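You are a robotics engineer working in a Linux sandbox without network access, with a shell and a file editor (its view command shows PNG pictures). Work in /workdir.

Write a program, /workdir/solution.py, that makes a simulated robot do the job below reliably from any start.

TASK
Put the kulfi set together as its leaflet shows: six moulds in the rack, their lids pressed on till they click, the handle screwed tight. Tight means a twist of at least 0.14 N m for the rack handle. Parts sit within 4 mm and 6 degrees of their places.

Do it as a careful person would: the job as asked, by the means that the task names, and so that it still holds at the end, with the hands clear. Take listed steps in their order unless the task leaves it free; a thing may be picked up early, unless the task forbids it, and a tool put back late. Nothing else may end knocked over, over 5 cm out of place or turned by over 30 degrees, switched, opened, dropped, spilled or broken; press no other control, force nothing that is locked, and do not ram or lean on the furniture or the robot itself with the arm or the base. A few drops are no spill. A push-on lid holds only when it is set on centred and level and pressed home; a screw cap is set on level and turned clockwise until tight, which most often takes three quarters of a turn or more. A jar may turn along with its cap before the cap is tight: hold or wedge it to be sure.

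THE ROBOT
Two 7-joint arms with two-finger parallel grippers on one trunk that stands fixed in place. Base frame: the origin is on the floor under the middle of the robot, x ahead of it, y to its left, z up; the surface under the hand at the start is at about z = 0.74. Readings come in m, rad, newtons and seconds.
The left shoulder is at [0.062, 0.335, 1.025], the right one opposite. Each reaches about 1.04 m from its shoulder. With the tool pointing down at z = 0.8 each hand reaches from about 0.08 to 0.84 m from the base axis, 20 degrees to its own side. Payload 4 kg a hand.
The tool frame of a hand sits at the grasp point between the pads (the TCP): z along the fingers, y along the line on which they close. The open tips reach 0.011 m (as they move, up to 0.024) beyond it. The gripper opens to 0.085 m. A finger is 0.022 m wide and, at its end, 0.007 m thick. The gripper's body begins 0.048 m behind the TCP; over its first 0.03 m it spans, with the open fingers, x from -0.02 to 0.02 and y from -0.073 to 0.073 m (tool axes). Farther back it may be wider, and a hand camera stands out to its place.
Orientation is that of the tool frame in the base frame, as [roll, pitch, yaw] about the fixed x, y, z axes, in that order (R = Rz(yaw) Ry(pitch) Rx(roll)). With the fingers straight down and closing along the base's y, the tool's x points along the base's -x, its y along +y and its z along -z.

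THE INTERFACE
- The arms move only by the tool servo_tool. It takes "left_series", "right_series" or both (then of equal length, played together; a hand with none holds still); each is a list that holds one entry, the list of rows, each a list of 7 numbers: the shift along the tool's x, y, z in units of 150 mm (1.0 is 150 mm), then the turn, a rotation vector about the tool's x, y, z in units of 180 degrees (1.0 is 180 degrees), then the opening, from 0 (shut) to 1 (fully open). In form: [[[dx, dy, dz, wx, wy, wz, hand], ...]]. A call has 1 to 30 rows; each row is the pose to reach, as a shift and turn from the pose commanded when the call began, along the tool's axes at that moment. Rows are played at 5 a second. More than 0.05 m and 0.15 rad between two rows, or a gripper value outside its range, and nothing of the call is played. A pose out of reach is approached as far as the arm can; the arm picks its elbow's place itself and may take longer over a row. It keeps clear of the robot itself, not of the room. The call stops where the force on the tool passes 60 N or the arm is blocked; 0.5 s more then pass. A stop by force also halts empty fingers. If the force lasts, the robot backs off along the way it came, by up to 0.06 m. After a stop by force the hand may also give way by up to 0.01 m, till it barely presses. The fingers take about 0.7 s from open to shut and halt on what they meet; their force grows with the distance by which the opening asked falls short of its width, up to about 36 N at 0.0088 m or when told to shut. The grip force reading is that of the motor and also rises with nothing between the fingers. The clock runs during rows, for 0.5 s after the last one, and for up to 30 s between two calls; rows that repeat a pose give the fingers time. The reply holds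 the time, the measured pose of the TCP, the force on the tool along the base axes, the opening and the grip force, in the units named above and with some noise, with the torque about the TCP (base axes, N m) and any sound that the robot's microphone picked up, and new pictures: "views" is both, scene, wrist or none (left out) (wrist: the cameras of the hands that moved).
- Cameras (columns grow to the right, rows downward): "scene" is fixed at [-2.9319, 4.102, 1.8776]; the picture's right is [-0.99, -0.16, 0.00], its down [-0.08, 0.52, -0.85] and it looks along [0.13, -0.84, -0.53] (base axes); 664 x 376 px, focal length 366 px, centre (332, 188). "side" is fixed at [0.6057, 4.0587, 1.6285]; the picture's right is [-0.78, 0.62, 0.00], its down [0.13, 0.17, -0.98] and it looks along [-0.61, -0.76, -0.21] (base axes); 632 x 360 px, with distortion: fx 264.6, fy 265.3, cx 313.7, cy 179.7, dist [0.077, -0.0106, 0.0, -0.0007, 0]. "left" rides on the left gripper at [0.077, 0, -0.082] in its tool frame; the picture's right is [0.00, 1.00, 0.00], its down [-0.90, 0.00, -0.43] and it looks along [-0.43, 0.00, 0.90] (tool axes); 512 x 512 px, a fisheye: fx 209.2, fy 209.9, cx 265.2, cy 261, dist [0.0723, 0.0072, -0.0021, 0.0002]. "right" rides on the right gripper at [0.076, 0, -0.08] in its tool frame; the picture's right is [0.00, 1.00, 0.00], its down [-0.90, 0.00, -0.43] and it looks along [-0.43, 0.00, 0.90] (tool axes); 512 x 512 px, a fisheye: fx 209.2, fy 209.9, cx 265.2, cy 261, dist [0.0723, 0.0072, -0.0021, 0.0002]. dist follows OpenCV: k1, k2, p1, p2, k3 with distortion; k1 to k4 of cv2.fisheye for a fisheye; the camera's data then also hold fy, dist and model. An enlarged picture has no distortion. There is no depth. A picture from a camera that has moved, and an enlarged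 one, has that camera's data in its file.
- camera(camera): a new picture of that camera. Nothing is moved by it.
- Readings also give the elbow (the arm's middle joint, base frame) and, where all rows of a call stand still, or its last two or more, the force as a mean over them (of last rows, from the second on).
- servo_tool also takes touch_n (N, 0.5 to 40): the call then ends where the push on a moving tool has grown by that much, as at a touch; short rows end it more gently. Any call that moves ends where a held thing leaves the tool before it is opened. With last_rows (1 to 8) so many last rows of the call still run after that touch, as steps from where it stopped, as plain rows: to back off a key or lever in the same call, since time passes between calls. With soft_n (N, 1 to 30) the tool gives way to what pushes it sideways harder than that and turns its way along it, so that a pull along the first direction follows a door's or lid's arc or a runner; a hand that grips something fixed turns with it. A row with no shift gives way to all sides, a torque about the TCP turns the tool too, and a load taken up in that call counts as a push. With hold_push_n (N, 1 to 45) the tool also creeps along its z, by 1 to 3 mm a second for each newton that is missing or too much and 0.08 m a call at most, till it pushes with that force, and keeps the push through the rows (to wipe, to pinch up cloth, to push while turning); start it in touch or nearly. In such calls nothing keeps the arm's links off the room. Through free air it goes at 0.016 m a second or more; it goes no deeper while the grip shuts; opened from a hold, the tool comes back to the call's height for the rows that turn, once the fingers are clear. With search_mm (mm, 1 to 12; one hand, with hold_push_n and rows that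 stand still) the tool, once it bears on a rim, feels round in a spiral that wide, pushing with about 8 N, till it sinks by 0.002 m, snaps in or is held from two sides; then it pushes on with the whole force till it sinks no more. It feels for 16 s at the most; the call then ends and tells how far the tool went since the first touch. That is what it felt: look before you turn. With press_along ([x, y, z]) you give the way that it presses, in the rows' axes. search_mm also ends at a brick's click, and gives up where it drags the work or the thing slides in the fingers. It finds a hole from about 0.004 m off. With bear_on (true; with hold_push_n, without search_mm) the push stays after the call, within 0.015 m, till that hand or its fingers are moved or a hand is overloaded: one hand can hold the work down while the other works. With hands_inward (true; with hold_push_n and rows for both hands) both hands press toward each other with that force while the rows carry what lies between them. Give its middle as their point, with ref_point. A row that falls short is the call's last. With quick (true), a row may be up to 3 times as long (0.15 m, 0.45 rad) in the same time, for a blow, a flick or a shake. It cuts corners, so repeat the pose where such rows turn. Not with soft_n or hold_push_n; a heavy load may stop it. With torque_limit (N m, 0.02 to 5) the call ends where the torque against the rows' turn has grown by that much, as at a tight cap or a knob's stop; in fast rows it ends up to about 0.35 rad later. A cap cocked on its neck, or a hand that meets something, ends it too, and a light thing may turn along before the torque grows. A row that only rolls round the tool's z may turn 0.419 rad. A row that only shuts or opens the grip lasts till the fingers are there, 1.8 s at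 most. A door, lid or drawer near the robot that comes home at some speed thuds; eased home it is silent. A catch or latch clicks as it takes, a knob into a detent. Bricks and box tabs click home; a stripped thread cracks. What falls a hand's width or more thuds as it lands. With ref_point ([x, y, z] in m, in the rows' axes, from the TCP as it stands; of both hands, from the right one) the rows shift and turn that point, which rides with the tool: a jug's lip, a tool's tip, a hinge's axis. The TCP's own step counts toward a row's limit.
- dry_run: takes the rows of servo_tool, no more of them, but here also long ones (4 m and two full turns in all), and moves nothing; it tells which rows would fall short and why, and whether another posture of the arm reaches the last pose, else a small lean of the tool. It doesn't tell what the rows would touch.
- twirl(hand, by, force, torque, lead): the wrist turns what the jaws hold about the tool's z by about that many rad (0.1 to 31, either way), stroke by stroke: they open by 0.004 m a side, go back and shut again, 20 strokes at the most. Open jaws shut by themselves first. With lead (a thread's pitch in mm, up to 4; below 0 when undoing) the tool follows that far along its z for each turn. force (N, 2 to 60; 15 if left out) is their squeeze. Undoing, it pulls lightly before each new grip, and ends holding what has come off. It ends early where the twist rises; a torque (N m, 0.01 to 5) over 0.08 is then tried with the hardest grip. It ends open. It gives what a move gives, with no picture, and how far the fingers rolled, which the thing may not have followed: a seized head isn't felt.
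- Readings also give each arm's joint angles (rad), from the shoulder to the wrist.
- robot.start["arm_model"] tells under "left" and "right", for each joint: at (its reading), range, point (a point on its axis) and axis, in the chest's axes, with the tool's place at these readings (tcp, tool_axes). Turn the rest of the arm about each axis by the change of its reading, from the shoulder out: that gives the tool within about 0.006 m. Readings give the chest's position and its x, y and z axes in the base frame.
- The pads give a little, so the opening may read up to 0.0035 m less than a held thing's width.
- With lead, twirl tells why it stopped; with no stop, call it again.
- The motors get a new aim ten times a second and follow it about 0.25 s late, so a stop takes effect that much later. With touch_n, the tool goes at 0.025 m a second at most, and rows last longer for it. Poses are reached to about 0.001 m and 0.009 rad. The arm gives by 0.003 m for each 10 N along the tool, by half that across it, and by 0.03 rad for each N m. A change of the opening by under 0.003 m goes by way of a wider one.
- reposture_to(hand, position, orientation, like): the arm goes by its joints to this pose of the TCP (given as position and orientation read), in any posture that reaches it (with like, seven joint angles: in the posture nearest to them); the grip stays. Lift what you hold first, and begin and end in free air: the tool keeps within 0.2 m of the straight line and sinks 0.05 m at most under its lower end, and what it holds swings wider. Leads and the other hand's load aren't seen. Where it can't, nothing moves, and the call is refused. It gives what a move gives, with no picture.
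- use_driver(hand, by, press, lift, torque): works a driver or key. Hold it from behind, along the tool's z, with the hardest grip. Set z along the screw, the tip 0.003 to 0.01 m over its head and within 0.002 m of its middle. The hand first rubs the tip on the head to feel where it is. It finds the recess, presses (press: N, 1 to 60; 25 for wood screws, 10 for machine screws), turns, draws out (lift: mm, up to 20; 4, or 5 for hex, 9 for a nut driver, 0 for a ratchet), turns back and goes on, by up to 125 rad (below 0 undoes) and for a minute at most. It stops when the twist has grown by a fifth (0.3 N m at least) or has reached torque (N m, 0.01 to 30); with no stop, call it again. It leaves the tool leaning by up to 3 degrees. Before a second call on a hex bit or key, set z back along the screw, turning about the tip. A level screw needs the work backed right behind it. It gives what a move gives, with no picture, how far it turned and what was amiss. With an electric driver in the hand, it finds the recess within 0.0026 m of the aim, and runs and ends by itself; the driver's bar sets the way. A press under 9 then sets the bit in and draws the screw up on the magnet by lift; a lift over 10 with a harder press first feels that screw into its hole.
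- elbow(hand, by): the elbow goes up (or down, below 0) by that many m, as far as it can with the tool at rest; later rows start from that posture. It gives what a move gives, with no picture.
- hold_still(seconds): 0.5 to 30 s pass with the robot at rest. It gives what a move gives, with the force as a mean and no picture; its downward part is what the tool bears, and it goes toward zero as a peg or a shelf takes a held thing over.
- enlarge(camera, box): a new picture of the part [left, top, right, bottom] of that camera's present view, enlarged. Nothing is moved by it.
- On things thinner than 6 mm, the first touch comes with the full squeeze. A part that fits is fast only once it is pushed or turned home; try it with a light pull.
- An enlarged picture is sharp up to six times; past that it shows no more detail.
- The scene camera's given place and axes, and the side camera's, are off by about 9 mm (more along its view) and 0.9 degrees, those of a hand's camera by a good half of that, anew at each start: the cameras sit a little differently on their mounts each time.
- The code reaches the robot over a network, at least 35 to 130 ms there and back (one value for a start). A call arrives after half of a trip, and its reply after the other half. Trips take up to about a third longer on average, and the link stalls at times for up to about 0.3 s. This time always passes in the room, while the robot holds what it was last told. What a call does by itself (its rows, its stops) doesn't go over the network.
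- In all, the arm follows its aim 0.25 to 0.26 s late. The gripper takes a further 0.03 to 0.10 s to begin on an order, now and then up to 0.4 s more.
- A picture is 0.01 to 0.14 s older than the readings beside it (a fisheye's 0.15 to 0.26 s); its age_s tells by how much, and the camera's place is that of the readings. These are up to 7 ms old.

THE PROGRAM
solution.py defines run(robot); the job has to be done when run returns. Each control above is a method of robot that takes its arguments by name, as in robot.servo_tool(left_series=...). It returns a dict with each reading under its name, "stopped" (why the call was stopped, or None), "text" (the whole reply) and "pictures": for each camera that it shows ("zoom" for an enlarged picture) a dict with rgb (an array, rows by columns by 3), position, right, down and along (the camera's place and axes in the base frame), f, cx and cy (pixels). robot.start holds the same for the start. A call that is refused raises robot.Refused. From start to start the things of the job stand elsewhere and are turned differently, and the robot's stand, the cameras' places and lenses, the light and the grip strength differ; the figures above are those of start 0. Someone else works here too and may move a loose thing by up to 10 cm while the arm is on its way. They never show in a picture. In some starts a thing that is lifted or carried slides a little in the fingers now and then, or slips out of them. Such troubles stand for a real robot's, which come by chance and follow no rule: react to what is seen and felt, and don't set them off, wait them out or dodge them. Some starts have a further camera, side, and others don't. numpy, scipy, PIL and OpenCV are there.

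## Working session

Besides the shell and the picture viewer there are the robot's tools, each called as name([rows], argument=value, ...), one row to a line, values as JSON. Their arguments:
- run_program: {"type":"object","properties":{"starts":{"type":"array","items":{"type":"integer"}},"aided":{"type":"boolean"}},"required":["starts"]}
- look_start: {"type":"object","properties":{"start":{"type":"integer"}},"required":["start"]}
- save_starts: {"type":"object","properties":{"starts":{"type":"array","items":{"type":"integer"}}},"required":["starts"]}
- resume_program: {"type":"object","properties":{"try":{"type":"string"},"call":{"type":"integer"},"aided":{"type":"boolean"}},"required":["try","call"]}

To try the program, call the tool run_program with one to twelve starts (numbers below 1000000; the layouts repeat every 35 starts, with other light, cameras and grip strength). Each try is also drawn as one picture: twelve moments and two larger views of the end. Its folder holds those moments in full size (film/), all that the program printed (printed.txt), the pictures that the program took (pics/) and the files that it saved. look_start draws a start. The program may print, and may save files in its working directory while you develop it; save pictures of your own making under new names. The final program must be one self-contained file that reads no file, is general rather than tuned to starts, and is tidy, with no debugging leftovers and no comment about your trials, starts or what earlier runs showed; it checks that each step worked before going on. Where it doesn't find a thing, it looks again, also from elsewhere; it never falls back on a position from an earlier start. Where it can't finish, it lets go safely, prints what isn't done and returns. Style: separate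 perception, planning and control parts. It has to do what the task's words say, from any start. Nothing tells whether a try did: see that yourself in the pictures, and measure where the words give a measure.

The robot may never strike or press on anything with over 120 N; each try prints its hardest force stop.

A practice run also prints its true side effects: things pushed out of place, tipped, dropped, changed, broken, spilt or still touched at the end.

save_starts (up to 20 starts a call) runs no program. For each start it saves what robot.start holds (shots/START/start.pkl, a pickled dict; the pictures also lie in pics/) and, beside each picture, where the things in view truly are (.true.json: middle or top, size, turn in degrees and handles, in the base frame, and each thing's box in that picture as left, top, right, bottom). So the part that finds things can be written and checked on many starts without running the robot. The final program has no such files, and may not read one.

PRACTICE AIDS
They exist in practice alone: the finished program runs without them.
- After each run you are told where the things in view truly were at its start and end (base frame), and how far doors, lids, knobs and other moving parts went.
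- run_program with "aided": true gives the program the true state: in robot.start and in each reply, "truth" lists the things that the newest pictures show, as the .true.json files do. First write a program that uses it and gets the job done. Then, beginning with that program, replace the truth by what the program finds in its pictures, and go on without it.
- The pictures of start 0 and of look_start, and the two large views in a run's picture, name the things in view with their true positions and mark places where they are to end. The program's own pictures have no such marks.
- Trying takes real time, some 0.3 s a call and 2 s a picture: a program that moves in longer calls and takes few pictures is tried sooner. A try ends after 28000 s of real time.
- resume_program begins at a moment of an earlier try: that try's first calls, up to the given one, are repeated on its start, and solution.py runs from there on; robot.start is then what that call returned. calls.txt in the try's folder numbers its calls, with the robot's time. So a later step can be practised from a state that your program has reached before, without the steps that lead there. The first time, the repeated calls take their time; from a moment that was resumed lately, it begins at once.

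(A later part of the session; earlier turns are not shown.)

```bash
cd /workdir && sed -n 1060,1540p solution.py
```

```text
        beside = np.abs(y) - (LEAFLET_WIDTH / 2 if self.leaflet else np.inf)
        gap = np.maximum.reduce([z * np.sin(LEAFLET_LEAN) - x * np.cos(LEAFLET_LEAN), beside, z - LEAFLET_HEIGHT])
        gap = np.minimum(gap, flat[:, 1] - self.wall)
        posts = self.posts[(np.linalg.norm(self.posts[:, :2] - self.posts[:, :2].clip(low[:2], high[:2]), axis=1)
                            < self.posts[:, 2] + 0.08) & (self.posts[:, 3] > low[2] - 0.08)]
        balls = self.balls[np.linalg.norm(self.balls[:, :3] - self.balls[:, :3].clip(low, high), axis=1)
                           < self.balls[:, 3] + 0.1]
        to_posts = np.maximum(cdist(flat[:, :2], posts[:, :2]) - posts[:, 2], flat[:, 2:] - posts[:, 3])
        to_balls = cdist(flat, balls[:, :3]) - balls[:, 3] - 0.02
        gap = np.column_stack([gap, to_posts, to_balls]).min(1)
        return gap.reshape(points.shape[:-1])


@dataclass(eq=False)
class Approach:
    """A way to bring the tool to a goal: by the joints to the lookout, and on in straight lines by way of the hover."""
    goal: Pose
    hover: Pose
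    lookout: Pose
    cost: float
    posture: np.ndarray = None
    choice: object = None


class Planner:
    """Plans for one arm, from its present posture, with a hand that is open to some width and may carry a load.

    The whim is a function that gives a random cost, so that a plan that has failed isn't simply made again.
    """

    def __init__(self, kinematics, posture, space, width, load, whim):
        self.kinematics, self.posture, self.space, self.whim = kinematics, posture, space, whim
        self.hand = hand_points(round(width, 3))
        self.beyond_tips = self.hand[:, 2] < fingertip(width) - 0.005
        self.carried = np.vstack([self.hand, *load.pieces(12)]) if load else self.hand

    def hand_gap(self, tool):
        points = tool.place(self.hand)
        return self.space.gaps(points).min() if points[self.beyond_tips, 2].min() > TABLE + 0.001 else -1.0

    def arm_gaps(self, q):
        middles, radii = self.kinematics.balls(q)
        return (np.minimum(self.space.gaps(middles), middles[..., 2] - TABLE - 0.05) - radii).min(1)

    def strain(self, q):
        """How awkward postures are: far from here, twisted, near a limit or near a thing."""
        return (0.15 * np.abs(q - self.posture).max(1) + 0.04 * (q[:, 0::2] ** 2).sum(1)
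                + 0.05 / self.kinematics.slack(q).clip(0.02) + 0.006 / self.arm_gaps(q).clip(0.0005))

    def raised(self, tool):
        return tool.shifted(UP * max(0, TRAVEL_FLOOR + 0.012 - tool.place(self.carried)[:, 2].min()))

    def follow(self, q, poses, margin=0.002):
        """The postures after straight moves through these poses, and which of them stay clear all the way."""
        good = np.ones(len(q), bool)
        for start, end in zip(poses, poses[1:]):
            count = int(max(np.linalg.norm(end.p - start.p) / 0.04, start.angle_to(end) / 0.2)) + 1
            for share in np.arange(1, count + 1) / count:
                pose = start.toward(end, share)
                q, miss = self.kinematics.settle(q, pose)
                good &= (miss < 0.001) & (self.kinematics.slack(q) > 0.06) & (self.arm_gaps(q) > 0)
                good &= self.hand_gap(pose) > margin
        return q, good

    def can_follow(self, posture, poses):
        return self.follow(posture[None], [self.kinematics.pose(posture), *poses], 0.0003)[1][0]

    def approaches(self, goals, stand_off=0.0):
        """The workable approaches to goals that come as (tool pose, cost, choice), the cheapest first."""
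        drafts = []
        for goal, cost, choice in goals:
            hover = self.raised(goal.shifted(-stand_off * goal.axis))
            if not (self.kinematics.reaches(goal) and self.kinematics.reaches(hover)):
                continue
            gap, q = self.hand_gap(goal), self.kinematics.postures(goal)
            if gap > 0.0025 and len(q):
                cost += 0.003 / gap + self.strain(q).min() + self.whim()
                drafts.append(Approach(goal, hover, self.raised(peering(hover)), cost, choice=choice))
        for draft in sorted(drafts, key=lambda draft: draft.cost):
            at_goal, _ = self.kinematics.settle(self.kinematics.postures(draft.goal), draft.goal)
            entry = draft.goal.shifted(0.03 * upward(draft.goal.R[:, 1]))
            outside, good = self.follow(at_goal, [draft.goal, entry, draft.hover, draft.lookout])
            good &= (self.arm_gaps(at_goal) > 0.005) & (self.arm_gaps(outside) > 0.005)
            if good.any():
                strain = self.strain(at_goal) + self.strain(outside)
                yield replace(draft, posture=outside[good][strain[good].argmin()])

    def best(self, goals, stand_off=0.0):
        return next(self.approaches(goals, stand_off), None)

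    def room(self, q):
        """How much more room than it needs for travelling the arm has in each posture."""
        p, R, _, _ = self.kinematics.forward(q)
        points = p[:, None] + self.carried[::3] @ R.transpose(0, 2, 1)
        hand = np.minimum(self.space.gaps(points) - 0.012, points[..., 2] - TRAVEL_FLOOR).min(1)
        return np.minimum(hand, self.arm_gaps(q) - 0.005)

    def route(self, goal, random):
        """Postures that lead to that one, each in a straight line of the joints from the last, or None."""
        def line(a, b):
            return np.linspace(a, b, 3 + int(np.abs(b - a).sum() / 0.08))

        def length(way):
            return np.abs(np.diff([self.posture, *way], axis=0)).max(1).sum() + 0.4 * len(way)

        def legs(a, b):
            """The robot only keeps to the joints' line where the tool stays near its own straight line."""
            p = self.kinematics.forward(line(a, b))[0]
            stray = np.linalg.norm(p - np.linspace(p[0], p[-1], len(p)), axis=1).max()
            if stray < 0.12 and p[:, 2].min() > min(p[0, 2], p[-1, 2]) - 0.03:
                return [b]
            return legs(a, (a + b) / 2) + legs((a + b) / 2, b)

        ends = np.array([self.posture, goal])
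        least = min(0, *(np.maximum(self.room(ends), [-1, -0.012]) - 0.001))
        lifted = [self.kinematics.settle(end[None], self.kinematics.pose(end).shifted([-0.02, 0, 0.06]))[0][0]
                  for end in ends]
        vias = [ends.mean(0) + random.normal(0, spread, 7) for spread in np.linspace(0.1, 0.8, 150)]
        ways = [[*first, *middle, *last, goal] for first in ([], lifted[:1]) for last in ([], lifted[1:])
                for middle in [[], *[[via] for via in vias]]]
        verdicts = {}
        for way in sorted(ways, key=length):
            pairs = list(zip([self.posture, *way], way))
            for a, b in pairs:
                key = (a.tobytes(), b.tobytes())
                if key not in verdicts:
                    verdicts[key] = self.kinematics.slack(b) > 0.05 and self.room(line(a, b)).min() >= least
                if not verdicts[key]:
                    break
            else:
                return [leg for a, b in pairs for leg in legs(a, b)]
        return None


# ---------------------------------------------------------------- goals for the tool

def leaning(heading, lean, roll=0.0):
    """Tool axes with the fingers leaning from straight down toward that heading; unrolled, the camera is on top."""
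    fingers = np.sin(lean) * level(heading) - np.cos(lean) * UP
    return axes_from(fingers, level(heading) + UP * np.sin(lean)) @ turn(roll * UP)


def peering(tool):
    """The tool's pose, tipped down if need be till the camera sees past the fingers what lies under them."""
    excess = max(0, np.arccos(np.clip(-tool.axis[2], -1, 1)) - PEERING_LEAN)
    return tool.turned(excess * unit(np.cross(UP, tool.axis)), tool.p)


def viewpoint(target, axes, distance):
    return Pose(target - axes @ (CAMERA_IN_TOOL + distance * SIGHT_IN_TOOL), axes)


def viewpoints(target, distance, slant_cost=3.0):
    """Goals from which the camera sees the target; those that look straight down cost least."""
    for heading, lean, roll in product(np.radians(range(-90, 91, 30)), np.radians([0, 15, 30, 45]), (-0.7, 0, 0.7)):
        axes = leaning(heading, lean, roll)
        yield viewpoint(target, axes, distance), slant_cost * (1 + (axes @ SIGHT_IN_TOOL)[2]), None


def varied_approaches(planner, target, nearest, count):
    """Approaches to views of the target that differ as much as can be in direction, roll and distance."""
    easy = [approach for distance in (nearest, nearest + 0.06)
            for approach, _ in zip(planner.approaches(viewpoints(target, distance, 0.5)), range(36))]
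    chosen = sorted(easy, key=lambda approach: approach.cost)[:1]
    easy = [approach for approach in easy if np.abs(approach.posture - chosen[0].posture).max() < 1.7]
    while easy and len(chosen) < count:
        chosen.append(max(easy, key=lambda approach: min(
            approach.goal.angle_to(other.goal) + np.arccos(0.9999 * approach.goal.axis @ other.goal.axis)
            + 3 * np.linalg.norm(approach.goal.p - other.goal.p) for other in chosen)))
    return chosen


@dataclass(frozen=True)
class Grasp:
    """How a kind of part is held. A slant is the angle between the fingers and the part's axis, seen from its top;
    with a negative one the hand is rolled over, so that its camera is below. Each slant comes with a cost.
    The fingers open by the play beyond the part's width, stay higher than usual by the lift,
    and may nudge other parts aside by the give."""
    height: float
    width: float
    stand_off: float
    slants: dict
    play: float = 0.02
    lift: float = 0.0
    give: float = 0.0

    def opening(self, closing=EAST):
        """How far the fingers open; less where they close along a sloping line and so come nearer to the table."""
        return self.width + (self.play if abs(closing[2]) < 0.1 else TIGHT_PLAY)

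    @property
    def ajar(self):
        return self.width + 0.009


GRASPS = {
    "mould": Grasp(height=0.076, width=0.0337, stand_off=0.0,
                   slants={48: 2, 56: 1.5, 64: 0, 72: 0, 80: 0.1, 90: 0.2, 100: 0.3, 110: 0.5, 120: 0.8, 132: 1.2,
                           -56: 0.6, -72: 0.6, -90: 0.7, -105: 0.9, -120: 1.3}),
    "lid": Grasp(height=0.0075, width=0.0426, stand_off=0.08,
                 slants={0: 0, 10: 0, 20: 0.1, 28: 0.2, 36: 0.3, 45: 0.5, 132: 1, 180: 6,
                         -15: 0.6, -30: 0.8, -45: 1, -132: 1.5}),
    "handle": Grasp(height=0.074, width=0.0315, stand_off=0.10,
                    slants={0: 0, 10: 0, 20: 0.1, 28: 0.2, 36: 0.3, 45: 0.5, 56: 0.8, 68: 1.2, 80: 1.5, 95: 2,
                            110: 2, 125: 2, -15: 0.6, -30: 0.8, -56: 1.3, -110: 2.5}),
}
# Other places where a part can be held, as (height, width).
THIN_PLACES = {"mould": [(0.05, 0.030), (0.035, 0.0255), (0.02, 0.021)], "lid": [], "handle": [(0.038, 0.0115)]}
# The last stretch into a part's place, which leads straight down.
DROP_IN = {"mould": 0.065, "lid": 0.02, "handle": 0.045}
PICK_STAND_OFF, TIGHT_PLAY = 0.08, 0.0105
PRESSING_WIDTH, PRESSING_GAP, RUN_UP = 0.002, 0.005, 0.02
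HOME_SPOT = (0.5, -0.1)    # where both hands work best


def grasp_tiers(kind, on_rack):
    """Lists of grasps, to be tried in turn.

    After the usual one come those for a part that is hemmed in: with the fingers opened less, less deep, or across
    a thinner place. On the rack they may at last brush the moulds, which have some play.
    """
    usual = GRASPS[kind]
    across = {slant: cost + 1 for slant, cost in usual.slants.items() if abs(abs(slant) - 90) < 23}
    thin = [replace(usual, height=height, width=width, slants=across) for height, width in THIN_PLACES[kind]]
    spare = [replace(grasp, play=TIGHT_PLAY, lift=lift) for grasp in [usual, *thin] for lift in (0, 0.004, 0.008)]
    return [[usual], spare] + [[replace(grasp, give=give) for grasp in spare] for give in (0.004, 0.008) if on_rack]


def places_for(rack, part):
    """Where on the rack a part may go, as (place, cost, hole); far holes are filled first."""
    if part.kind == "handle":
        return [(rack.seat("handle"), 0, None)]
    free = "" if part.kind == "mould" else "mould"
    seats = [(rack.seat(part.kind, hole), hole) for hole, content in enumerate(rack.holes) if content == free]
    return [(seat, 8 * (rack.plate.pose.p[0] - seat.pose.p[0]), hole) for seat, hole in seats if seat.name == part.name]


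def resting_places(space, part):
    """Free places near the robot where a part can be put down to be gripped anew, as (place, cost)."""
    spots = np.array(list(product(np.arange(0.38, 0.63, 0.02), np.arange(-0.30, 0.13, 0.02), [TABLE])))
    gaps = np.linalg.norm(spots[:, None, :2] - space.posts[:, :2], axis=2) - space.posts[:, 2]
    costs = 0.1 / (gaps.min(1) - 0.045).clip(0.001, 0.06) + 2 * np.linalg.norm(spots[:, :2] - HOME_SPOT, axis=1)
    for _ in range(4):
        (x, y, _), cost = spots[costs.argmin()], costs.min()
        costs[np.linalg.norm(spots[:, :2] - [x, y], axis=1) < 0.07] = np.inf
        if cost < 20 and part.kind != "mould":
            yield standing(part.kind, x, y, colour=part.colour), cost
        if cost < 20 and part.kind == "lid":
            yield upturned(standing(part.kind, x, y, colour=part.colour)), cost + 9
        for swing in np.radians([-80, -40, 0, 40, 80]) if cost < 20 else []:
            yield lying(part.kind, x, y, np.pi + swing, part.colour), cost + 3 + 0.2 * abs(swing)


def upward(closing):
    """The way up that leads between the fingers."""
    return unit(UP - closing * closing[2])


def grip_on(part, grasp, slant, closing):
    """The tool's pose for gripping the part along that line, and how far it is raised to keep off what lies beneath."""
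    axes = axes_from(part.pose.axis, np.cross(closing, part.pose.axis)) @ leaning(0.0, np.radians(slant))
    tool = Pose(part.along(grasp.height) - 0.013 * axes[:, 2], axes)
    tips = [[x, side * (width / 2 + 0.008), fingertip(width)]
            for x, side, width in product((-0.011, 0.011), (-1, 1), (grasp.width, grasp.opening(closing)))]
    raised = max(grasp.lift, TABLE + 0.0015 - tool.place(tips)[:, 2].min()) / upward(closing)[2]
    return tool.shifted(raised * upward(closing)), raised


def closing_lines(part):
    """The lines across a part along which the fingers may close."""
    if abs(part.pose.axis[2]) > 0.7:
        return level(SPINS) @ part.pose.R.T
    spins = np.radians(np.add.outer([0, 180], [0, 10, 17, -10, -17]).ravel())
    return level(spins) @ axes_from(part.pose.axis, np.cross(part.pose.axis, UP)).T


def pick_goals(part, grasp, least_dip=0.6):
    """Goals for gripping a part with fingers that dip at least so much; the choice is (grasp, slant, closing line)."""
    for (slant, cost), closing in product(grasp.slants.items(), closing_lines(part)):
        tool, raised = grip_on(part, grasp, slant, closing)
        if tool.axis[2] < -least_dip:
            yield tool, cost + 3 * abs(closing[2]) + (raised / 0.009) ** 2, (grasp, slant, closing)


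def load_at(part, slant):
    """A part as it is held at that slant, in the tool frame."""
    upright = replace(part, pose=Pose(UP))
    return upright.moved(grip_on(upright, GRASPS[part.kind], slant, NORTH)[0].inverse())


def tool_for(load, place):
    """The tool's pose that brings a load, given in the tool frame, to a place."""
    return place.pose @ load.pose.inverse()


def place_goals(load, places):
    """Goals for places that come as (part, cost, choice); the load may be spun about its axis."""
    for (place, cost, choice), spin in product(places, SPINS):
        tool = tool_for(load, replace(place, pose=place.pose @ Pose(np.zeros(3), turn(spin * UP))))
        if tool.axis[2] < -0.1:
            yield tool, cost, choice


def corrected(goal, load, place):
    """The pose nearest to the goal that brings the load to the place."""
    axes = axes_from(place.pose.axis, goal.R @ load.pose.R[:, 0])
    return tool_for(load, replace(place, pose=Pose(place.pose.p, axes)))


def fingertips_over(point, heading, lean):
    """The tool's pose with the lower edge of the shut fingertips just over a point."""
    axes = leaning(heading, lean)
    return Pose(point + PRESSING_GAP * UP - axes @ [-0.011 * np.sign(lean), 0, fingertip(PRESSING_WIDTH)], axes)


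def press_goals(lid):
    """Goals from which the fingertips can press on the middle of a lid."""
    for heading, lean in product(SPINS, np.radians([0, 15, 30, 45])):
        yield fingertips_over(lid.along(LID_HEIGHT), heading, lean), 3 * lean, None


def push_goals(space, part):
    """Goals from which the fingertips can push a part into the open; the choice is their shift."""
    points = np.vstack(part.pieces(12))
    for way, length in product(level(SPINS + heading_of(part.pose.axis)), (0.04, 0.08)):
        gaps = space.gaps(points + np.linspace(0, length, 9)[:, None, None] * way).min(1)
        if gaps.min() < gaps[0] - 0.004 or gaps[-1] < gaps[0] + 0.004:
            continue
        behind = part.middle - (((part.middle - points) @ way).max() + RUN_UP) * way - 0.012 * UP
        cost = 60 * max(0, 0.05 - gaps[-1]) + 5 * np.linalg.norm((part.middle + length * way)[:2] - HOME_SPOT)
        headings = SPINS[::2] + heading_of(way)
        for aside, heading, lean in product((0, -0.006, 0.006, -0.012, 0.012), headings, (0, 0.3, 0.6)):
            start = np.maximum(behind + aside * np.cross(UP, way), [-np.inf, -np.inf, TABLE])
            yield fingertips_over(start, heading, lean), cost + 50 * abs(aside) + lean, (length + RUN_UP) * way


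def holding_goals(rack):
    """Goals from which the fingertips can hold the plate's rim down between two moulds, well clear of the handle."""
    for gap, skew, lean in product(range(6), (-0.3, -0.15, 0, 0.15, 0.3), np.radians([42, 50, 58, 66])):
        outward = rack.plate.pose.R @ unit(hole_offset(gap + 0.5))
        point = rack.plate.along(PLATE_HEIGHT) + (PLATE_RADIUS - 0.008) * outward
        yield fingertips_over(point, heading_of(-outward) + skew, lean), abs(skew) - 1.5 * lean, None


def spaced(start, end, step):
    """Even steps of at most that size, from just after the start to the end."""
    return np.linspace(start, end, int(abs(end - start) / step) + 2)[1:]


def screwed(pose, handle, angle):
    """A pose carried along by the handle as that is screwed in by an angle."""
    return pose.turned(-angle * UP, handle.pose.p).shifted(-UP * THREAD_LENGTH * angle / THREAD_ANGLE)


def plan_stroke(planner, handle):
    """The approach to the grip from which the handle can best be turned; its choice is (slant, closing line, sweep)."""
    grasp, strokes = GRASPS["handle"], []
    for slant in (0, 8, 16, 24, 32, 40):
        for approach in planner.approaches(pick_goals(handle, replace(grasp, slants={slant: 0})), grasp.stand_off):
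            q, good = planner.follow(approach.posture[None], [approach.lookout, approach.hover, approach.goal])
            sweep = 0
            while good[0] and sweep < 3.1:
                q, good = planner.follow(q, [screwed(approach.goal, handle, sweep + more) for more in (0, 0.2)])
                good &= planner.strain(q) < planner.strain(approach.posture[None]) + 1.0
                sweep += 0.2 * good[0]
            if sweep > 0.7:
                choice = (*approach.choice[1:], sweep - 0.2)
                strokes.append(replace(approach, choice=choice, cost=approach.cost + 5 / sweep))
        if any(stroke.choice[2] > 2.3 for stroke in strokes):
            break
    return min(strokes, key=lambda stroke: stroke.cost, default=None)
# ======================================================================================
# Control
# ======================================================================================

class Mishap(Exception):
    """A step didn't go as planned."""


class Refusal(Mishap):
    """The robot refused a call, and nothing has moved."""


class Arm:
    """One arm with its readings, its camera and its load: a part, given in the tool frame and held by some grasp."""

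    def __init__(self, robot, hand):
        self.robot, self.hand = robot, hand
        self.kinematics = Kinematics(robot.start["arm_model"][hand], np.array(robot.start["chest position"]))
        self.mount, self.load, self.grasp, self.opening = np.zeros(6), None, None, 1.0
        self.read(robot.start)
        self.lens = robot.start["pictures"][hand]
        self.first_view = View(self.lens, self.mount, self.tool, self.width)
        self.camera, self.table = self.tool.inverse() @ self.first_view.camera, self.first_view.table

    def read(self, reply):
        def reading(name):
            return np.array(reply[f"{self.hand}_{name}"])

        self.tool = Pose(reading("position"), Rotation.from_euler("xyz", reading("orientation")).as_matrix())
        self.posture, self.width = reading("joint angles"), float(reading("grip_width"))
        self.force, self.torque = reading("wrist_force"), reading("wrist_torque")

    def call(self, control, **arguments):
        try:
            reply = getattr(self.robot, control)(**arguments)
        except self.robot.Refused as refusal:
            raise Refusal(f"{control} was refused: {refusal}") from None
        if f"{self.hand}_position" in reply:
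            self.read(reply)
        if self.load and self.width < 0.6 * self.grasp.width:
            lost, self.load = self.load, None
            raise Mishap(f"the {lost.name} slipped out of the {self.hand} hand")
        return reply

    def play(self, poses, **options):
        """Moves the tool through these poses, five of them a second."""
        steps = [self.tool.inverse() @ pose for pose in poses]
        rows = [np.r_[step.p / 0.15, Rotation.from_matrix(step.R).as_rotvec() / np.pi, self.opening].tolist()
                for step in steps]
        return self.call("servo_tool", **{f"{self.hand}_series": [rows]}, views="none", **options)

    def glide(self, goal, step=0.025, **options):
        """Moves the tool straight to the goal and lets it come to rest."""
        count = min(29, int(max(np.linalg.norm(goal.p - self.tool.p) / step, self.tool.angle_to(goal) / 0.12)) + 1)
        return self.play([self.tool.toward(goal, k / count) for k in [*range(1, count + 1), count]], **options)

    def reach(self, goal):
        """Glides to a goal that should be free."""
        if self.glide(goal, touch_n=7)["stopped"] and np.linalg.norm(goal.p - self.tool.p) > 0.002:
            raise Mishap(f"the {self.hand} hand met something on its way")

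    def press(self, goal, force):
        """Moves slowly toward the goal till the push has grown by that force. Tells whether a snap was heard."""
        return "snap" in str(self.glide(goal, step=0.002, touch_n=force).get("heard"))

    def bear_down(self, force, **options):
        """Lets the tool creep straight down till it pushes with that force."""
        return self.play([self.tool] * 8, hold_push_n=force, press_along=(-UP @ self.tool.R).tolist(), **options)

    def twist_about(self, part):
        """The mean torque with which an upright part resists being turned clockwise."""
        torques = []
        for _ in range(3):
            self.call("hold_still", seconds=0.5)
            torques.append(self.torque + np.cross(self.tool.p - part.pose.p, self.force))
        return float(np.mean(torques, axis=0)[2])

    def set_fingers(self, width):
        self.opening = float(min(1, width / 0.085))
        return self.play([self.tool] * 2)

    def grip(self, part, grasp):
        """Shuts the fingers on a part and checks that it is between them."""
        self.grasp = grasp
        self.set_fingers(0)
        if abs(self.width - grasp.width) > 0.004:
            found = self.width
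            self.set_fingers(grasp.opening())
            raise Mishap(f"the {self.hand} fingers shut to {found:.3f} m, which doesn't fit the {part.name}")

    def release(self):
        self.load = None
        self.set_fingers(self.grasp.ajar)

    def held(self):
        """The load, in the base frame."""
        return self.load.moved(self.tool)

    def swing(self, posture):
        """Moves the joints straight to a posture; in shorter legs if the robot finds no way."""
        pose = self.kinematics.pose(posture)
        try:
            reply = self.call("reposture_to", hand=self.hand, position=pose.p.tolist(),
                              orientation=Rotation.from_matrix(pose.R).as_euler("xyz").tolist(), like=posture.tolist())
        except Refusal:
            if np.abs(posture - self.posture).max() < 0.5:
                raise
            self.swing((self.posture + posture) / 2)
            return self.swing(posture)
        if reply["stopped"] or np.linalg.norm(pose.p - self.tool.p) > 0.02:
```

```bash
cd /workdir && sed -n 1540,2093p solution.py
```

```text
        if reply["stopped"] or np.linalg.norm(pose.p - self.tool.p) > 0.02:
            raise Mishap(f"the {self.hand} arm was stopped on its way: {reply['stopped']}")

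    def look(self, target=None, radius=None):
        """A new view: the whole picture, or an enlargement of what lies within that radius of the target."""
        if target is None:
            picture = self.call("camera", camera=self.hand)["pictures"][self.hand]
        else:
            local = (self.tool @ self.camera).inverse().place(target)
            half = np.clip(self.lens["f"] * np.arctan(radius / np.linalg.norm(local)), 40, 150)
            middle = project(self.lens, local).clip(half, self.lens["rgb"].shape[0] - 1 - half)
            box = [int(edge) for edge in (*(middle - half), *(middle + half))]
            picture = self.call("enlarge", camera=self.hand, box=box)["pictures"]["zoom"]
        return View(picture, self.mount, self.tool, self.width, None if target is None else self.table, self.load)


PARKED = {"right": np.array([0, -0.15, 0, 1.9, 0, 1.3, 0]), "left": np.array([0.3, -0.15, 0, 1.9, 0, 1.3, 0])}
SURVEY_SPOTS = {"right": [(0.44, -0.36), (0.76, -0.36), (0.76, -0.12)],
                "left": [(0.44, -0.12), (0.42, 0.12), (0.74, 0.12)]}
FURTHER_SPOTS = {"right": [(0.28, -0.36), (0.6, -0.25), (0.9, -0.42)],
                 "left": [(0.28, -0.03), (0.35, 0.3), (0.62, 0.3), (0.88, 0.18), (0.6, 0.0)]}


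class Robot:
    """The two arms and what they know of the scene: getting about and looking."""

    def __init__(self, robot):
        self.arms = [Arm(robot, hand) for hand in HANDS]
        self.scene = Scene()
        self.calibrated = set()
        self.setbacks = 0       # mishaps in the present step; the more there were, the more the plans are varied
        self.alarmed = False    # whether a thing near the hand's way was found moved since the last grip
        self.random = np.random.default_rng(0)

    # ------------------------------------------------------------ getting about

    def other(self, arm):
        return self.arms[1 - self.arms.index(arm)]

    def whim(self):
        return 0.5 * min(self.setbacks, 4) * self.random.random()

    def planner(self, arm, width=None, load=None, without=None, give=0.0, alone=True):
        """A planner for the arm; alone, it takes the other arm to be parked."""
        other = self.other(arm)
        balls = other.kinematics.envelope(PARKED[other.hand] if alone else other.posture, other.width)
        return Planner(arm.kinematics, arm.posture, Space(self.scene, balls, without, give),
                       arm.width if width is None else width, load or arm.load, self.whim)

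    def rise(self, arm):
        """Lifts the hand above all things, and lets go of what it isn't meant to carry."""
        if arm.load is None and arm.opening == 0:
            arm.set_fingers(arm.width + 0.009)
        above = self.planner(arm).raised(arm.tool)
        if above.p[2] > arm.tool.p[2] + 0.01:
            arm.glide(above)

    def travel(self, arm, posture):
        self.rise(arm)
        route = self.planner(arm, alone=False).route(posture, self.random)
        if route is None:
            raise Mishap(f"the {arm.hand} arm has no free way")
        for leg in route:
            arm.swing(leg)

    def park(self, arm):
        if np.abs(arm.posture - PARKED[arm.hand]).max() > 0.1:
            self.travel(arm, PARKED[arm.hand])

    def go(self, arm, approach, alone=True):
        """Brings the arm to the approach's lookout; alone, with the other arm out of its way."""
        if approach is None:
            raise Mishap(f"the {arm.hand} arm can't get where it is needed")
        if alone:
            self.park(self.other(arm))
        self.travel(arm, approach.posture)
        arm.call("hold_still", seconds=0.5)

    def descend(self, arm, planner, approach, offset):
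        """Brings the tool to that offset from the approach's goal, provided that the way on to the goal is free."""
        above = approach.goal.shifted(offset)
        if not planner.can_follow(arm.posture, [approach.hover, above, approach.goal]):
            raise Mishap(f"the way down isn't free for the {arm.hand} hand")
        if arm.tool.angle_to(approach.hover) > 0.1:
            arm.glide(approach.hover)
        arm.reach(above)

    def ascend(self, arm, approach):
        """Takes the tool up, first the way that leads between the fingers, and back to the approach's lookout."""
        arm.glide(arm.tool.shifted(0.035 * upward(arm.tool.R[:, 1])))
        arm.glide(approach.hover)
        if arm.tool.angle_to(approach.lookout) > 0.1:
            arm.glide(approach.lookout)

    # ------------------------------------------------------------ looking

    def overview(self, spots):
        """Whole pictures from above these spots of the table; after a mishap, from a little beside them."""
        views, stray = [], 0.04 * (self.setbacks > 0)
        for arm in sorted(self.arms, key=lambda arm: -np.abs(arm.posture - PARKED[arm.hand]).max()):
            for spot in self.random.uniform(np.subtract(spots[arm.hand], stray), np.add(spots[arm.hand], stray)):
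                approach = self.planner(arm).best(viewpoints(np.array([*spot, TABLE]), 0.31, slant_cost=8))
                if approach:
                    self.go(arm, approach)
                    views.append(arm.look())
        return views

    def look_round_rack(self, arm, distance, radius):
        """Views of what lies within that radius of the rack's middle, from several sides."""
        middle, views = self.scene.rack.plate.along(PLATE_HEIGHT), []
        for approach in varied_approaches(self.planner(arm), middle, distance, 4):
            self.go(arm, approach)
            views.append(arm.look(middle, radius))
        return views

    def locate_rack(self, views):
        rack = find_rack(views, self.scene.rack or Rack(standing("rack", 0, 0, np.pi / 2)))
        self.scene.rack = rack or self.scene.rack
        return rack is not None

    def calibrate(self):
        """Measures how each hand's camera sits on its mount, from several views of the bare rack."""
        views = [arm.first_view for arm in self.arms]
        self.scene.wall = self.scene.wall or find_wall(views)
        if (self.setbacks or not self.locate_rack(views)) and not self.locate_rack(self.overview(SURVEY_SPOTS)):
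            raise Mishap("the rack isn't to be seen")
        for arm in [arm for arm in self.arms if arm not in self.calibrated]:
            mount, plate, support = calibrate(self.look_round_rack(arm, 0.23, 0.115), self.scene.rack.plate)
            if support < 0.5:
                raise Mishap(f"the {arm.hand} camera's views of the rack don't agree")
            arm.mount, self.scene.rack = mount, Rack(plate)
            self.calibrated.add(arm)

    def survey(self):
        """Finds all things anew."""
        scene, views = self.scene, self.overview(SURVEY_SPOTS)
        scene.wall = find_wall(views) or scene.wall or NEAREST_WALL
        scene.leaflet = find_leaflet(views) or scene.leaflet
        if not self.locate_rack(views):
            raise Mishap("the rack isn't to be seen")
        if self.setbacks:
            self.inspect_rack()
        loads = [arm.load for arm in self.arms if arm.load]
        wanted = missing(replace(scene, loose=[]), loads)
        found = find_on_table(views, scene, wanted)
        if missing(replace(scene, loose=likeliest(found, scene, wanted)[1]), loads) or self.setbacks > 2:
            views += self.overview(FURTHER_SPOTS)
            found = find_on_table(views, scene, wanted)
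        certain = replace(scene, loose=likeliest(found, scene, wanted)[1])
        if self.setbacks and missing(certain, loads):
            found += find_on_rack(self.look_round_rack(self.free_arm(), 0.28, 0.14), certain, missing(certain, loads))
        scene.loose, _ = likeliest(found, scene, wanted)
        scene.clutter = find_clutter(views, scene)

    def free_arm(self):
        """An arm with an empty hand, opened for a clear view; if both are empty, the one that is out."""
        arm = min(self.arms, key=lambda arm: (arm.load is not None, -np.abs(arm.posture - PARKED[arm.hand]).max()))
        self.rise(arm)
        arm.set_fingers(1)
        return arm

    def inspect_rack(self):
        """Looks down on the rack to see what it holds. Returns the view."""
        arm = self.free_arm()
        self.go(arm, self.planner(arm).best(viewpoints(self.scene.rack.plate.along(LID_SEAT), 0.25, slant_cost=8)))
        view = self.measure_rack(arm)
        self.scene.rack = read_rack(view, self.scene.rack)
        return view

    def check_surroundings(self, arm, spot):
        """Makes sure that no thing of the set near the spot has been moved since the survey."""
        moved = None if self.alarmed else first_moved(arm.look(), self.scene, spot)
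        if moved:
            self.alarmed = True
            self.scene.doubted.append(moved)
            raise Mishap(f"the {moved.name} is no longer where it was")

    def measure_loose(self, arm, part):
        """A loose part as a close look shows it."""
        self.check_surroundings(arm, part.middle)
        covers = [other for other in self.scene.parts() if other is not part]
        view = arm.look(part.middle, 0.06)
        seen, support = refit([view], part, 0.008, covers)
        if support < SURE:
            seen, support = max((seen, support), refit([view], part, 0.016, covers), key=lambda pair: pair[1])
        if support < SEEN:
            raise Mishap(f"the {part.name} is no longer where it was")
        self.scene.loose[self.scene.loose.index(part)] = seen
        return seen

    def measure_rack(self, arm, reach=0.004):
        view = arm.look(self.scene.rack.plate.along(0.07), 0.11)
        rack, support = refit_rack([view], self.scene.rack, reach)
        if support < SEEN:
            raise Mishap("the rack is no longer where it was")
        self.scene.rack = rack
        return view

    def measure_seat(self, arm, kind, hole):
        """The mould or lid in a hole, or the handle on its stud, as it really sits."""
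        top = self.scene.rack.seat("handle" if hole is None else "mould", hole).along(MOULD_LENGTH)
        view = arm.look(top, 0.05 if hole is None else 0.035)
        part, support = refit_seat(view, self.scene.rack, kind, hole)
        if support < SEEN:
            raise Mishap(f"no {kind} is to be seen in its place")
        return part

    def measure_load(self, arm):
        arm.load = refit_load(arm.look(arm.held().middle, 0.03 if arm.load.kind == "lid" else 0.05))


FREE_TWIST, TIGHT, TWIST = 0.08, 0.15, 0.23    # in N m: the most a free thread needs; what will do; what is aimed at
PATIENCE = 8    # so many mishaps in one step end the job


class Job(Robot):
    """The steps of the leaflet."""

    def __init__(self, robot):
        super().__init__(robot)
        self.clicked = set()    # the holes whose lids have been pressed home
        self.placings = 0       # how often it was tried to place the present load
        self.twists = [0.0]     # what was felt as the handle was turned
        self.approved = False   # whether the finished set has passed a last look
        self.fewest = np.inf    # the fewest steps that were ever left to do

    # ------------------------------------------------------------ fetching

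    def plan_place(self, arm, load, grasp):
        goals = place_goals(load, places_for(self.scene.rack, load))
        return self.planner(arm, grasp.ajar, load).best(goals, grasp.stand_off)

    def cheapest(self, options):
        """The best of some options, which come as (arm, part, approach or None), or None."""
        workable = (option for option in options if option[2])
        return min(workable, key=lambda option: option[2].cost + self.whim(), default=None)

    def pick_options(self, sample, parts, grasps):
        """Ways to grip one of these parts, which are like the sample; a grip that also does for placing costs less."""
        usual = GRASPS[sample.kind]
        for arm in self.arms:
            places = {slant: self.plan_place(arm, load_at(sample, slant), usual) for slant in usual.slants}
            extra = {slant: min(place.cost, 4) if place else 5 for slant, place in places.items()}
            for part, grasp in product(parts, grasps):
                grasp = replace(grasp, slants={slant: cost + extra[slant] for slant, cost in grasp.slants.items()})
                goals = pick_goals(part, grasp, 0.1 if self.scene.rack.bears(part) else 0.6)
                planner = self.planner(arm, grasp.opening(), without=part, give=grasp.give)
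                yield arm, part, planner.best(goals, PICK_STAND_OFF)

    def push_options(self, parts):
        for arm, part in product(self.arms, parts):
            around, through = (self.planner(arm, PRESSING_WIDTH, without=without) for without in (None, part))
            goals = [(goal, cost, shift) for goal, cost, shift in push_goals(through.space, part)
                     if all(through.hand_gap(goal.shifted(share * shift)) > 0.002 for share in (0.5, 1, 0.25, 0.75))]
            yield arm, part, next((approach for approach in around.approaches(goals, 0.06) if through.can_follow(
                approach.posture, [approach.hover, approach.goal, approach.goal.shifted(approach.choice)])), None)

    def fetch(self, name):
        """Picks up a part of that name, first any that lies on the rack. If none can be gripped, pushes one clear."""
        parts = [part for part in self.scene.loose if part.name == name]
        parts = [part for part in parts if self.scene.rack.bears(part)] or parts
        if not parts:
            raise Mishap(f"no {name} is to be seen")
        tiers = grasp_tiers(parts[0].kind, self.scene.rack.bears(parts[0]))
        picks = (self.cheapest(self.pick_options(parts[0], parts, grasps)) for grasps in tiers)
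        option = next(filter(None, picks), None)
        action, option = (self.pick, option) if option else (self.push, self.cheapest(self.push_options(parts)))
        if option is None:
            self.scene.doubted += parts
            raise Mishap(f"no {name} is within reach")
        try:
            action(*option)
        except Mishap:
            self.scene.doubted.append(option[1])
            raise

    def pick(self, arm, part, approach):
        """Picks the part up, unless a close look shows it the other way up, which needs a new plan."""
        grasp, slant, closing = approach.choice
        self.rise(arm)
        arm.set_fingers(grasp.opening(closing))
        self.go(arm, approach)
        seen = self.measure_loose(arm, part)
        if seen.pose.axis @ part.pose.axis < 0:
            return
        closing = seen.pose.R @ part.pose.R.T @ closing
        goal, _ = grip_on(seen, grasp, slant, closing)
        planner = self.planner(arm, without=seen, give=grasp.give)
        self.descend(arm, planner, replace(approach, goal=goal), 0.035 * upward(closing))
        arm.reach(goal)
        arm.grip(seen, grasp)
        self.scene.loose.remove(seen)
        arm.load, self.placings, self.alarmed = seen.moved(goal.inverse()), 0, False
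        if self.scene.rack.bears(seen):
            in_hole = seen.kind == "mould" and seen.pose.axis[2] > 0.7
            arm.glide(arm.tool.shifted(0.06 * (seen.pose.axis if in_hole else UP)))
            self.rise(arm)
        else:
            self.ascend(arm, approach)
        self.measure_load(arm)

    def push(self, arm, part, approach):
        """Pushes a part along with the shut fingertips and draws them back. It has to be found anew after that."""
        self.rise(arm)
        arm.set_fingers(PRESSING_WIDTH)
        self.go(arm, approach)
        self.measure_loose(arm, part)
        self.descend(arm, self.planner(arm), approach, 0.02 * UP)
        arm.reach(approach.goal)
        arm.glide(approach.goal.shifted(approach.choice), touch_n=3)
        arm.glide(approach.goal)
        self.ascend(arm, approach)
        raise Mishap(f"the {part.name} had to be pushed into the open")

    def put_down(self, arm):
        """Lays the load on a free spot, from where it can be gripped in a better way."""
        planner = self.planner(arm, arm.grasp.ajar)
        costs = dict(resting_places(planner.space, arm.load))
        places = [(place, costs[place] + 2 * (pick.cost if pick else 10), None)
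                  for _, place, pick in self.pick_options(arm.load, costs, [GRASPS[arm.load.kind]])]
        goals = [(tool.shifted(0.003 * UP), cost + 8 * abs(tool.R[2, 1]) - tool.axis[2], None)
                 for tool, cost, _ in place_goals(arm.load, places) if tool.axis[2] < -0.6]
        approach = planner.best(goals, PICK_STAND_OFF)
        self.go(arm, approach)
        self.check_surroundings(arm, approach.goal.p)
        self.descend(arm, planner, approach, 0.02 * UP)
        arm.press(approach.goal.shifted(-0.006 * UP), 1.5)
        self.scene.loose.append(arm.load.moved(approach.goal.shifted(-0.003 * UP)))
        arm.release()
        self.ascend(arm, approach)

    # ------------------------------------------------------------ putting together

    def add(self, name):
        """Gets a part of that name one move nearer to its place."""
        arm = next((arm for arm in self.arms if arm.load), None)
        if arm is None:
            return self.fetch(name)
        self.placings += 1
        approach = arm.load.name == name and self.placings <= 3 and self.plan_place(arm, arm.load, arm.grasp)
        if approach:
            self.place(arm, approach)
        else:
            self.put_down(arm)

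    def place(self, arm, approach):
        """Tries to set the load into its place on the rack. If it doesn't go in, it stays in the hand."""
        kind, hole = arm.load.kind, approach.choice
        goal = self.line_up(arm, approach)
        if not {"mould": self.sink_mould, "lid": self.press_lid, "handle": self.find_stud}[kind](arm, goal, hole):
            print(f"The {arm.load.name} didn't go into its place.")
            return self.ascend(arm, approach)
        arm.release()
        self.ascend(arm, approach)
        if kind == "handle":
            self.measure_rack(arm, 0.01)
        self.measure_seat(arm, kind, hole)
        rack = self.scene.rack
        self.scene.rack = replace(rack, turned=0.0) if kind == "handle" else rack.filled(hole, kind)

    def line_up(self, arm, approach):
        """Brings the load just over its place on the rack, and returns the tool's goal."""
        kind, hole = arm.load.kind, approach.choice
        self.go(arm, approach)
        self.measure_rack(arm)
        place = self.scene.rack.seat(kind, hole)
        if kind == "lid":
            mouth = self.measure_seat(arm, "mould", hole).along(LID_SEAT - MOULD_SEAT)
            place = place.moved(Pose((mouth - place.pose.p) * [1, 1, 0]))
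        self.measure_load(arm)
        goal = corrected(approach.goal, arm.load, place)
        self.descend(arm, self.planner(arm), replace(approach, goal=goal), DROP_IN[kind] * UP)
        return goal

    def sink_mould(self, arm, goal, _):
        arm.glide(goal.shifted(0.014 * UP), touch_n=4)
        if arm.tool.p[2] < goal.p[2] + 0.017:
            arm.press(goal.shifted(-0.002 * UP), 2.5)
        return arm.tool.p[2] < goal.p[2] + 0.004

    def press_lid(self, arm, goal, hole):
        arm.reach(goal.shifted(0.012 * UP))
        if any(arm.press(goal.shifted(-0.004 * UP), force) for force in (12, 8)):
            self.clicked.add(hole)
        return hole in self.clicked or (arm.force[2] > 3 and arm.tool.p[2] < goal.p[2] + 0.004)

    def find_stud(self, arm, goal, _):
        arm.reach(goal.shifted(0.008 * UP))
        arm.press(goal.shifted(-0.005 * UP), 3)
        if 0.002 < arm.tool.p[2] - goal.p[2] < 0.007:
            arm.bear_down(3, search_mm=4)
        return -0.003 < arm.tool.p[2] - goal.p[2] < 0.002

    def poise(self, arm, goals):
        """Brings the shut fingertips near the best of these goals on the rack. Returns an approach ending in touch."""
        self.rise(arm)
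        arm.set_fingers(PRESSING_WIDTH)
        approach = self.planner(arm).best(goals, 0.06)
        self.go(arm, approach)
        before = self.scene.rack.plate.pose
        self.measure_rack(arm)
        approach = replace(approach, goal=self.scene.rack.plate.pose @ before.inverse() @ approach.goal)
        self.descend(arm, self.planner(arm), approach, 0.01 * UP)
        return replace(approach, goal=approach.goal.shifted(-PRESSING_GAP * UP))

    def press_home(self, hole):
        """Presses a lid home with the fingertips; one that was home already sits low and stays silent."""
        lid = self.scene.rack.seat("lid", hole)
        arm = min((arm for arm in self.arms if arm.load is None),
                  key=lambda arm: np.linalg.norm(lid.middle - arm.kinematics.shoulder) + 0.3 * self.whim())
        approach = self.poise(arm, press_goals(lid))
        clicked = arm.press(approach.goal.shifted(-0.01 * UP), 25)
        height = arm.tool.p[2] - approach.goal.p[2]
        arm.glide(approach.hover)
        if not clicked and abs(height) > 0.002:
            raise Mishap(f"the {lid.name} doesn't click")
        self.clicked.add(hole)

    def hold_rack(self, arm):
        """Bears down on the rack's plate, so that it can't turn. Returns the approach taken."""
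        approach = self.poise(arm, holding_goals(self.scene.rack))
        arm.press(approach.goal.shifted(-0.005 * UP), 3)
        for _ in range(3):
            if not arm.bear_down(12, bear_on=True)["stopped"]:
                break
        if arm.force[2] < 6 or abs(arm.tool.p[2] - approach.goal.p[2]) > 0.006:
            raise Mishap(f"the {arm.hand} hand doesn't bear on the rack")
        return approach

    def screw(self):
        """Screws the handle tight with one hand while the other holds the rack down."""
        arm, holder = self.arms[::-1 if self.setbacks % 3 == 2 else 1]
        hold = self.hold_rack(holder)
        self.rise(arm)
        arm.set_fingers(GRASPS["handle"].ajar)
        handle = self.scene.rack.handle
        approach = plan_stroke(self.planner(arm, without=handle, alone=False), handle)
        self.go(arm, approach, alone=False)
        slant, closing, sweep = approach.choice
        self.measure_rack(arm)
        approach = replace(approach, goal=grip_on(self.scene.rack.handle, GRASPS["handle"], slant, closing)[0])
        self.descend(arm, self.planner(arm, without=self.scene.rack.handle, alone=False), approach, 0.03 * UP)
        self.twists = [0.0]
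        for _ in range(int(1.5 * THREAD_ANGLE / sweep)):
            start, _ = grip_on(self.scene.rack.handle, GRASPS["handle"], slant, closing)
            arm.reach(start)
            angle = self.stroke(arm, sweep)
            if self.turned_enough():
                break
            arm.play([screwed(start, self.scene.rack.handle, back) for back in spaced(angle, 0, 0.13)])
        self.ascend(arm, approach)
        self.ascend(holder, hold)
        if max(self.twists) < TIGHT:
            raise Mishap("the handle doesn't get tight")
        if self.scene.rack.turned < 0.6 * THREAD_ANGLE:
            self.twists = [0.0]
            raise Mishap("the handle binds before it is down")

    def turned_enough(self):
        """Whether the twist has reached its aim, or has stayed short of it so long that the fingers must slip."""
        return max(self.twists) >= TWIST or sum(twist > FREE_TWIST for twist in self.twists) >= 20

    def stroke(self, arm, sweep):
        """Grips the handle, turns it by up to the sweep and lets go. Returns the angle.

        It goes slowly near the thread's end, and once the thread resists it feels the twist after each small step.
        """
        rack = self.scene.rack
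        arm.grip(rack.handle, GRASPS["handle"])
        start, angle, doubts = arm.tool, 0.0, 0
        while angle < sweep - 0.05 and not self.turned_enough():
            if doubts or self.twists[-1] > FREE_TWIST:
                arm.play([screwed(start, rack.handle, angle + more) for more in (0.02, 0.04, 0.04)])
                angle, doubts = angle + 0.04, max(0, doubts - 1)
            else:
                free = THREAD_ANGLE - 3.5 - rack.turned
                steps = spaced(angle, min(sweep, free), 0.13) if free > angle + 0.3 else spaced(angle, sweep, 0.03)[:30]
                poses = [screwed(start, rack.handle, step) for step in steps]
                stopped = arm.play(poses, torque_limit=FREE_TWIST)["stopped"]
                angle, doubts = (arm.tool.angle_to(start), 3) if stopped else (steps[-1], 0)
            self.twists.append(arm.twist_about(rack.handle))
        self.scene.rack = replace(rack, turned=rack.turned + angle)
        arm.set_fingers(GRASPS["handle"].ajar)
        return angle

    # ------------------------------------------------------------ the whole

    def look_over(self):
        """Checks the finished set. A lid that is off its place, since its mould leans, has to be pressed once more."""
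        view = self.inspect_rack()
        self.clicked -= lids_astray(view, self.scene.rack)
        if len(self.left_to_do()) > 1:
            raise Mishap("the set isn't as the leaflet shows it")
        self.approved = True

    def left_to_do(self):
        """The steps that aren't done yet, in the leaflet's order, as (words, action)."""
        rack = self.scene.rack or Rack(None)
        self.clicked &= {hole for hole, content in enumerate(rack.holes) if content == "lid"}
        steps = [("put a mould in", partial(self.add, "mould"))] * rack.holes.count("")
        for hole in sorted(set(range(6)) - self.clicked, key=lambda hole: (hole % 3, rack.holes[hole] != "lid")):
            name = f"{COLOURS[hole % 3]} lid"
            if rack.holes[hole] == "lid":
                steps.append((f"press a {name} home", partial(self.press_home, hole)))
            else:
                steps.append((f"put a {name} on", partial(self.add, name)))
        steps += [("put the handle on", partial(self.add, "handle"))] * (rack.handle is None)
        steps += [("screw the handle tight", self.screw)] * (rack.handle is None or max(self.twists) < TIGHT)
        return steps + [("look the set over", self.look_over)] * (not self.approved)

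    def work(self):
        """Takes stock and then does what is left to do."""
        for arm in self.arms:
            self.rise(arm)
        if len(self.calibrated) < len(self.arms):
            self.calibrate()
        self.survey()
        moves = 0
        while steps := self.left_to_do():
            words, action = steps[0]
            if len(steps) < self.fewest:
                self.fewest, self.setbacks, moves = len(steps), 0, 0
            if moves > PATIENCE:
                raise Mishap(f"the tries to {words} lead nowhere")
            action()
            moves += 1

    def leave(self):
        """Puts down what is still held and takes the hands away."""
        for arm in self.arms:
            with suppress(Mishap):
                self.rise(arm)
        for arm in self.arms:
            with suppress(Mishap):
                if arm.load:
                    self.put_down(arm)
                self.park(arm)


def run(robot):
    """Does the job. After each mishap it takes stock anew and goes on from there."""
    job = Job(robot)
    while job.left_to_do() and job.setbacks < PATIENCE:
        try:
            job.work()
        except Mishap as mishap:
            print(f"Looking again, since {mishap}.")
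            job.setbacks += 1
    job.leave()
    undone = [words for words, _ in job.left_to_do()]
    if undone:
        print(f"Not done: {'; '.join(undone)}.")
    else:
        print(f"Done; the handle was tightened with {max(job.twists):.2f} N m.")
```

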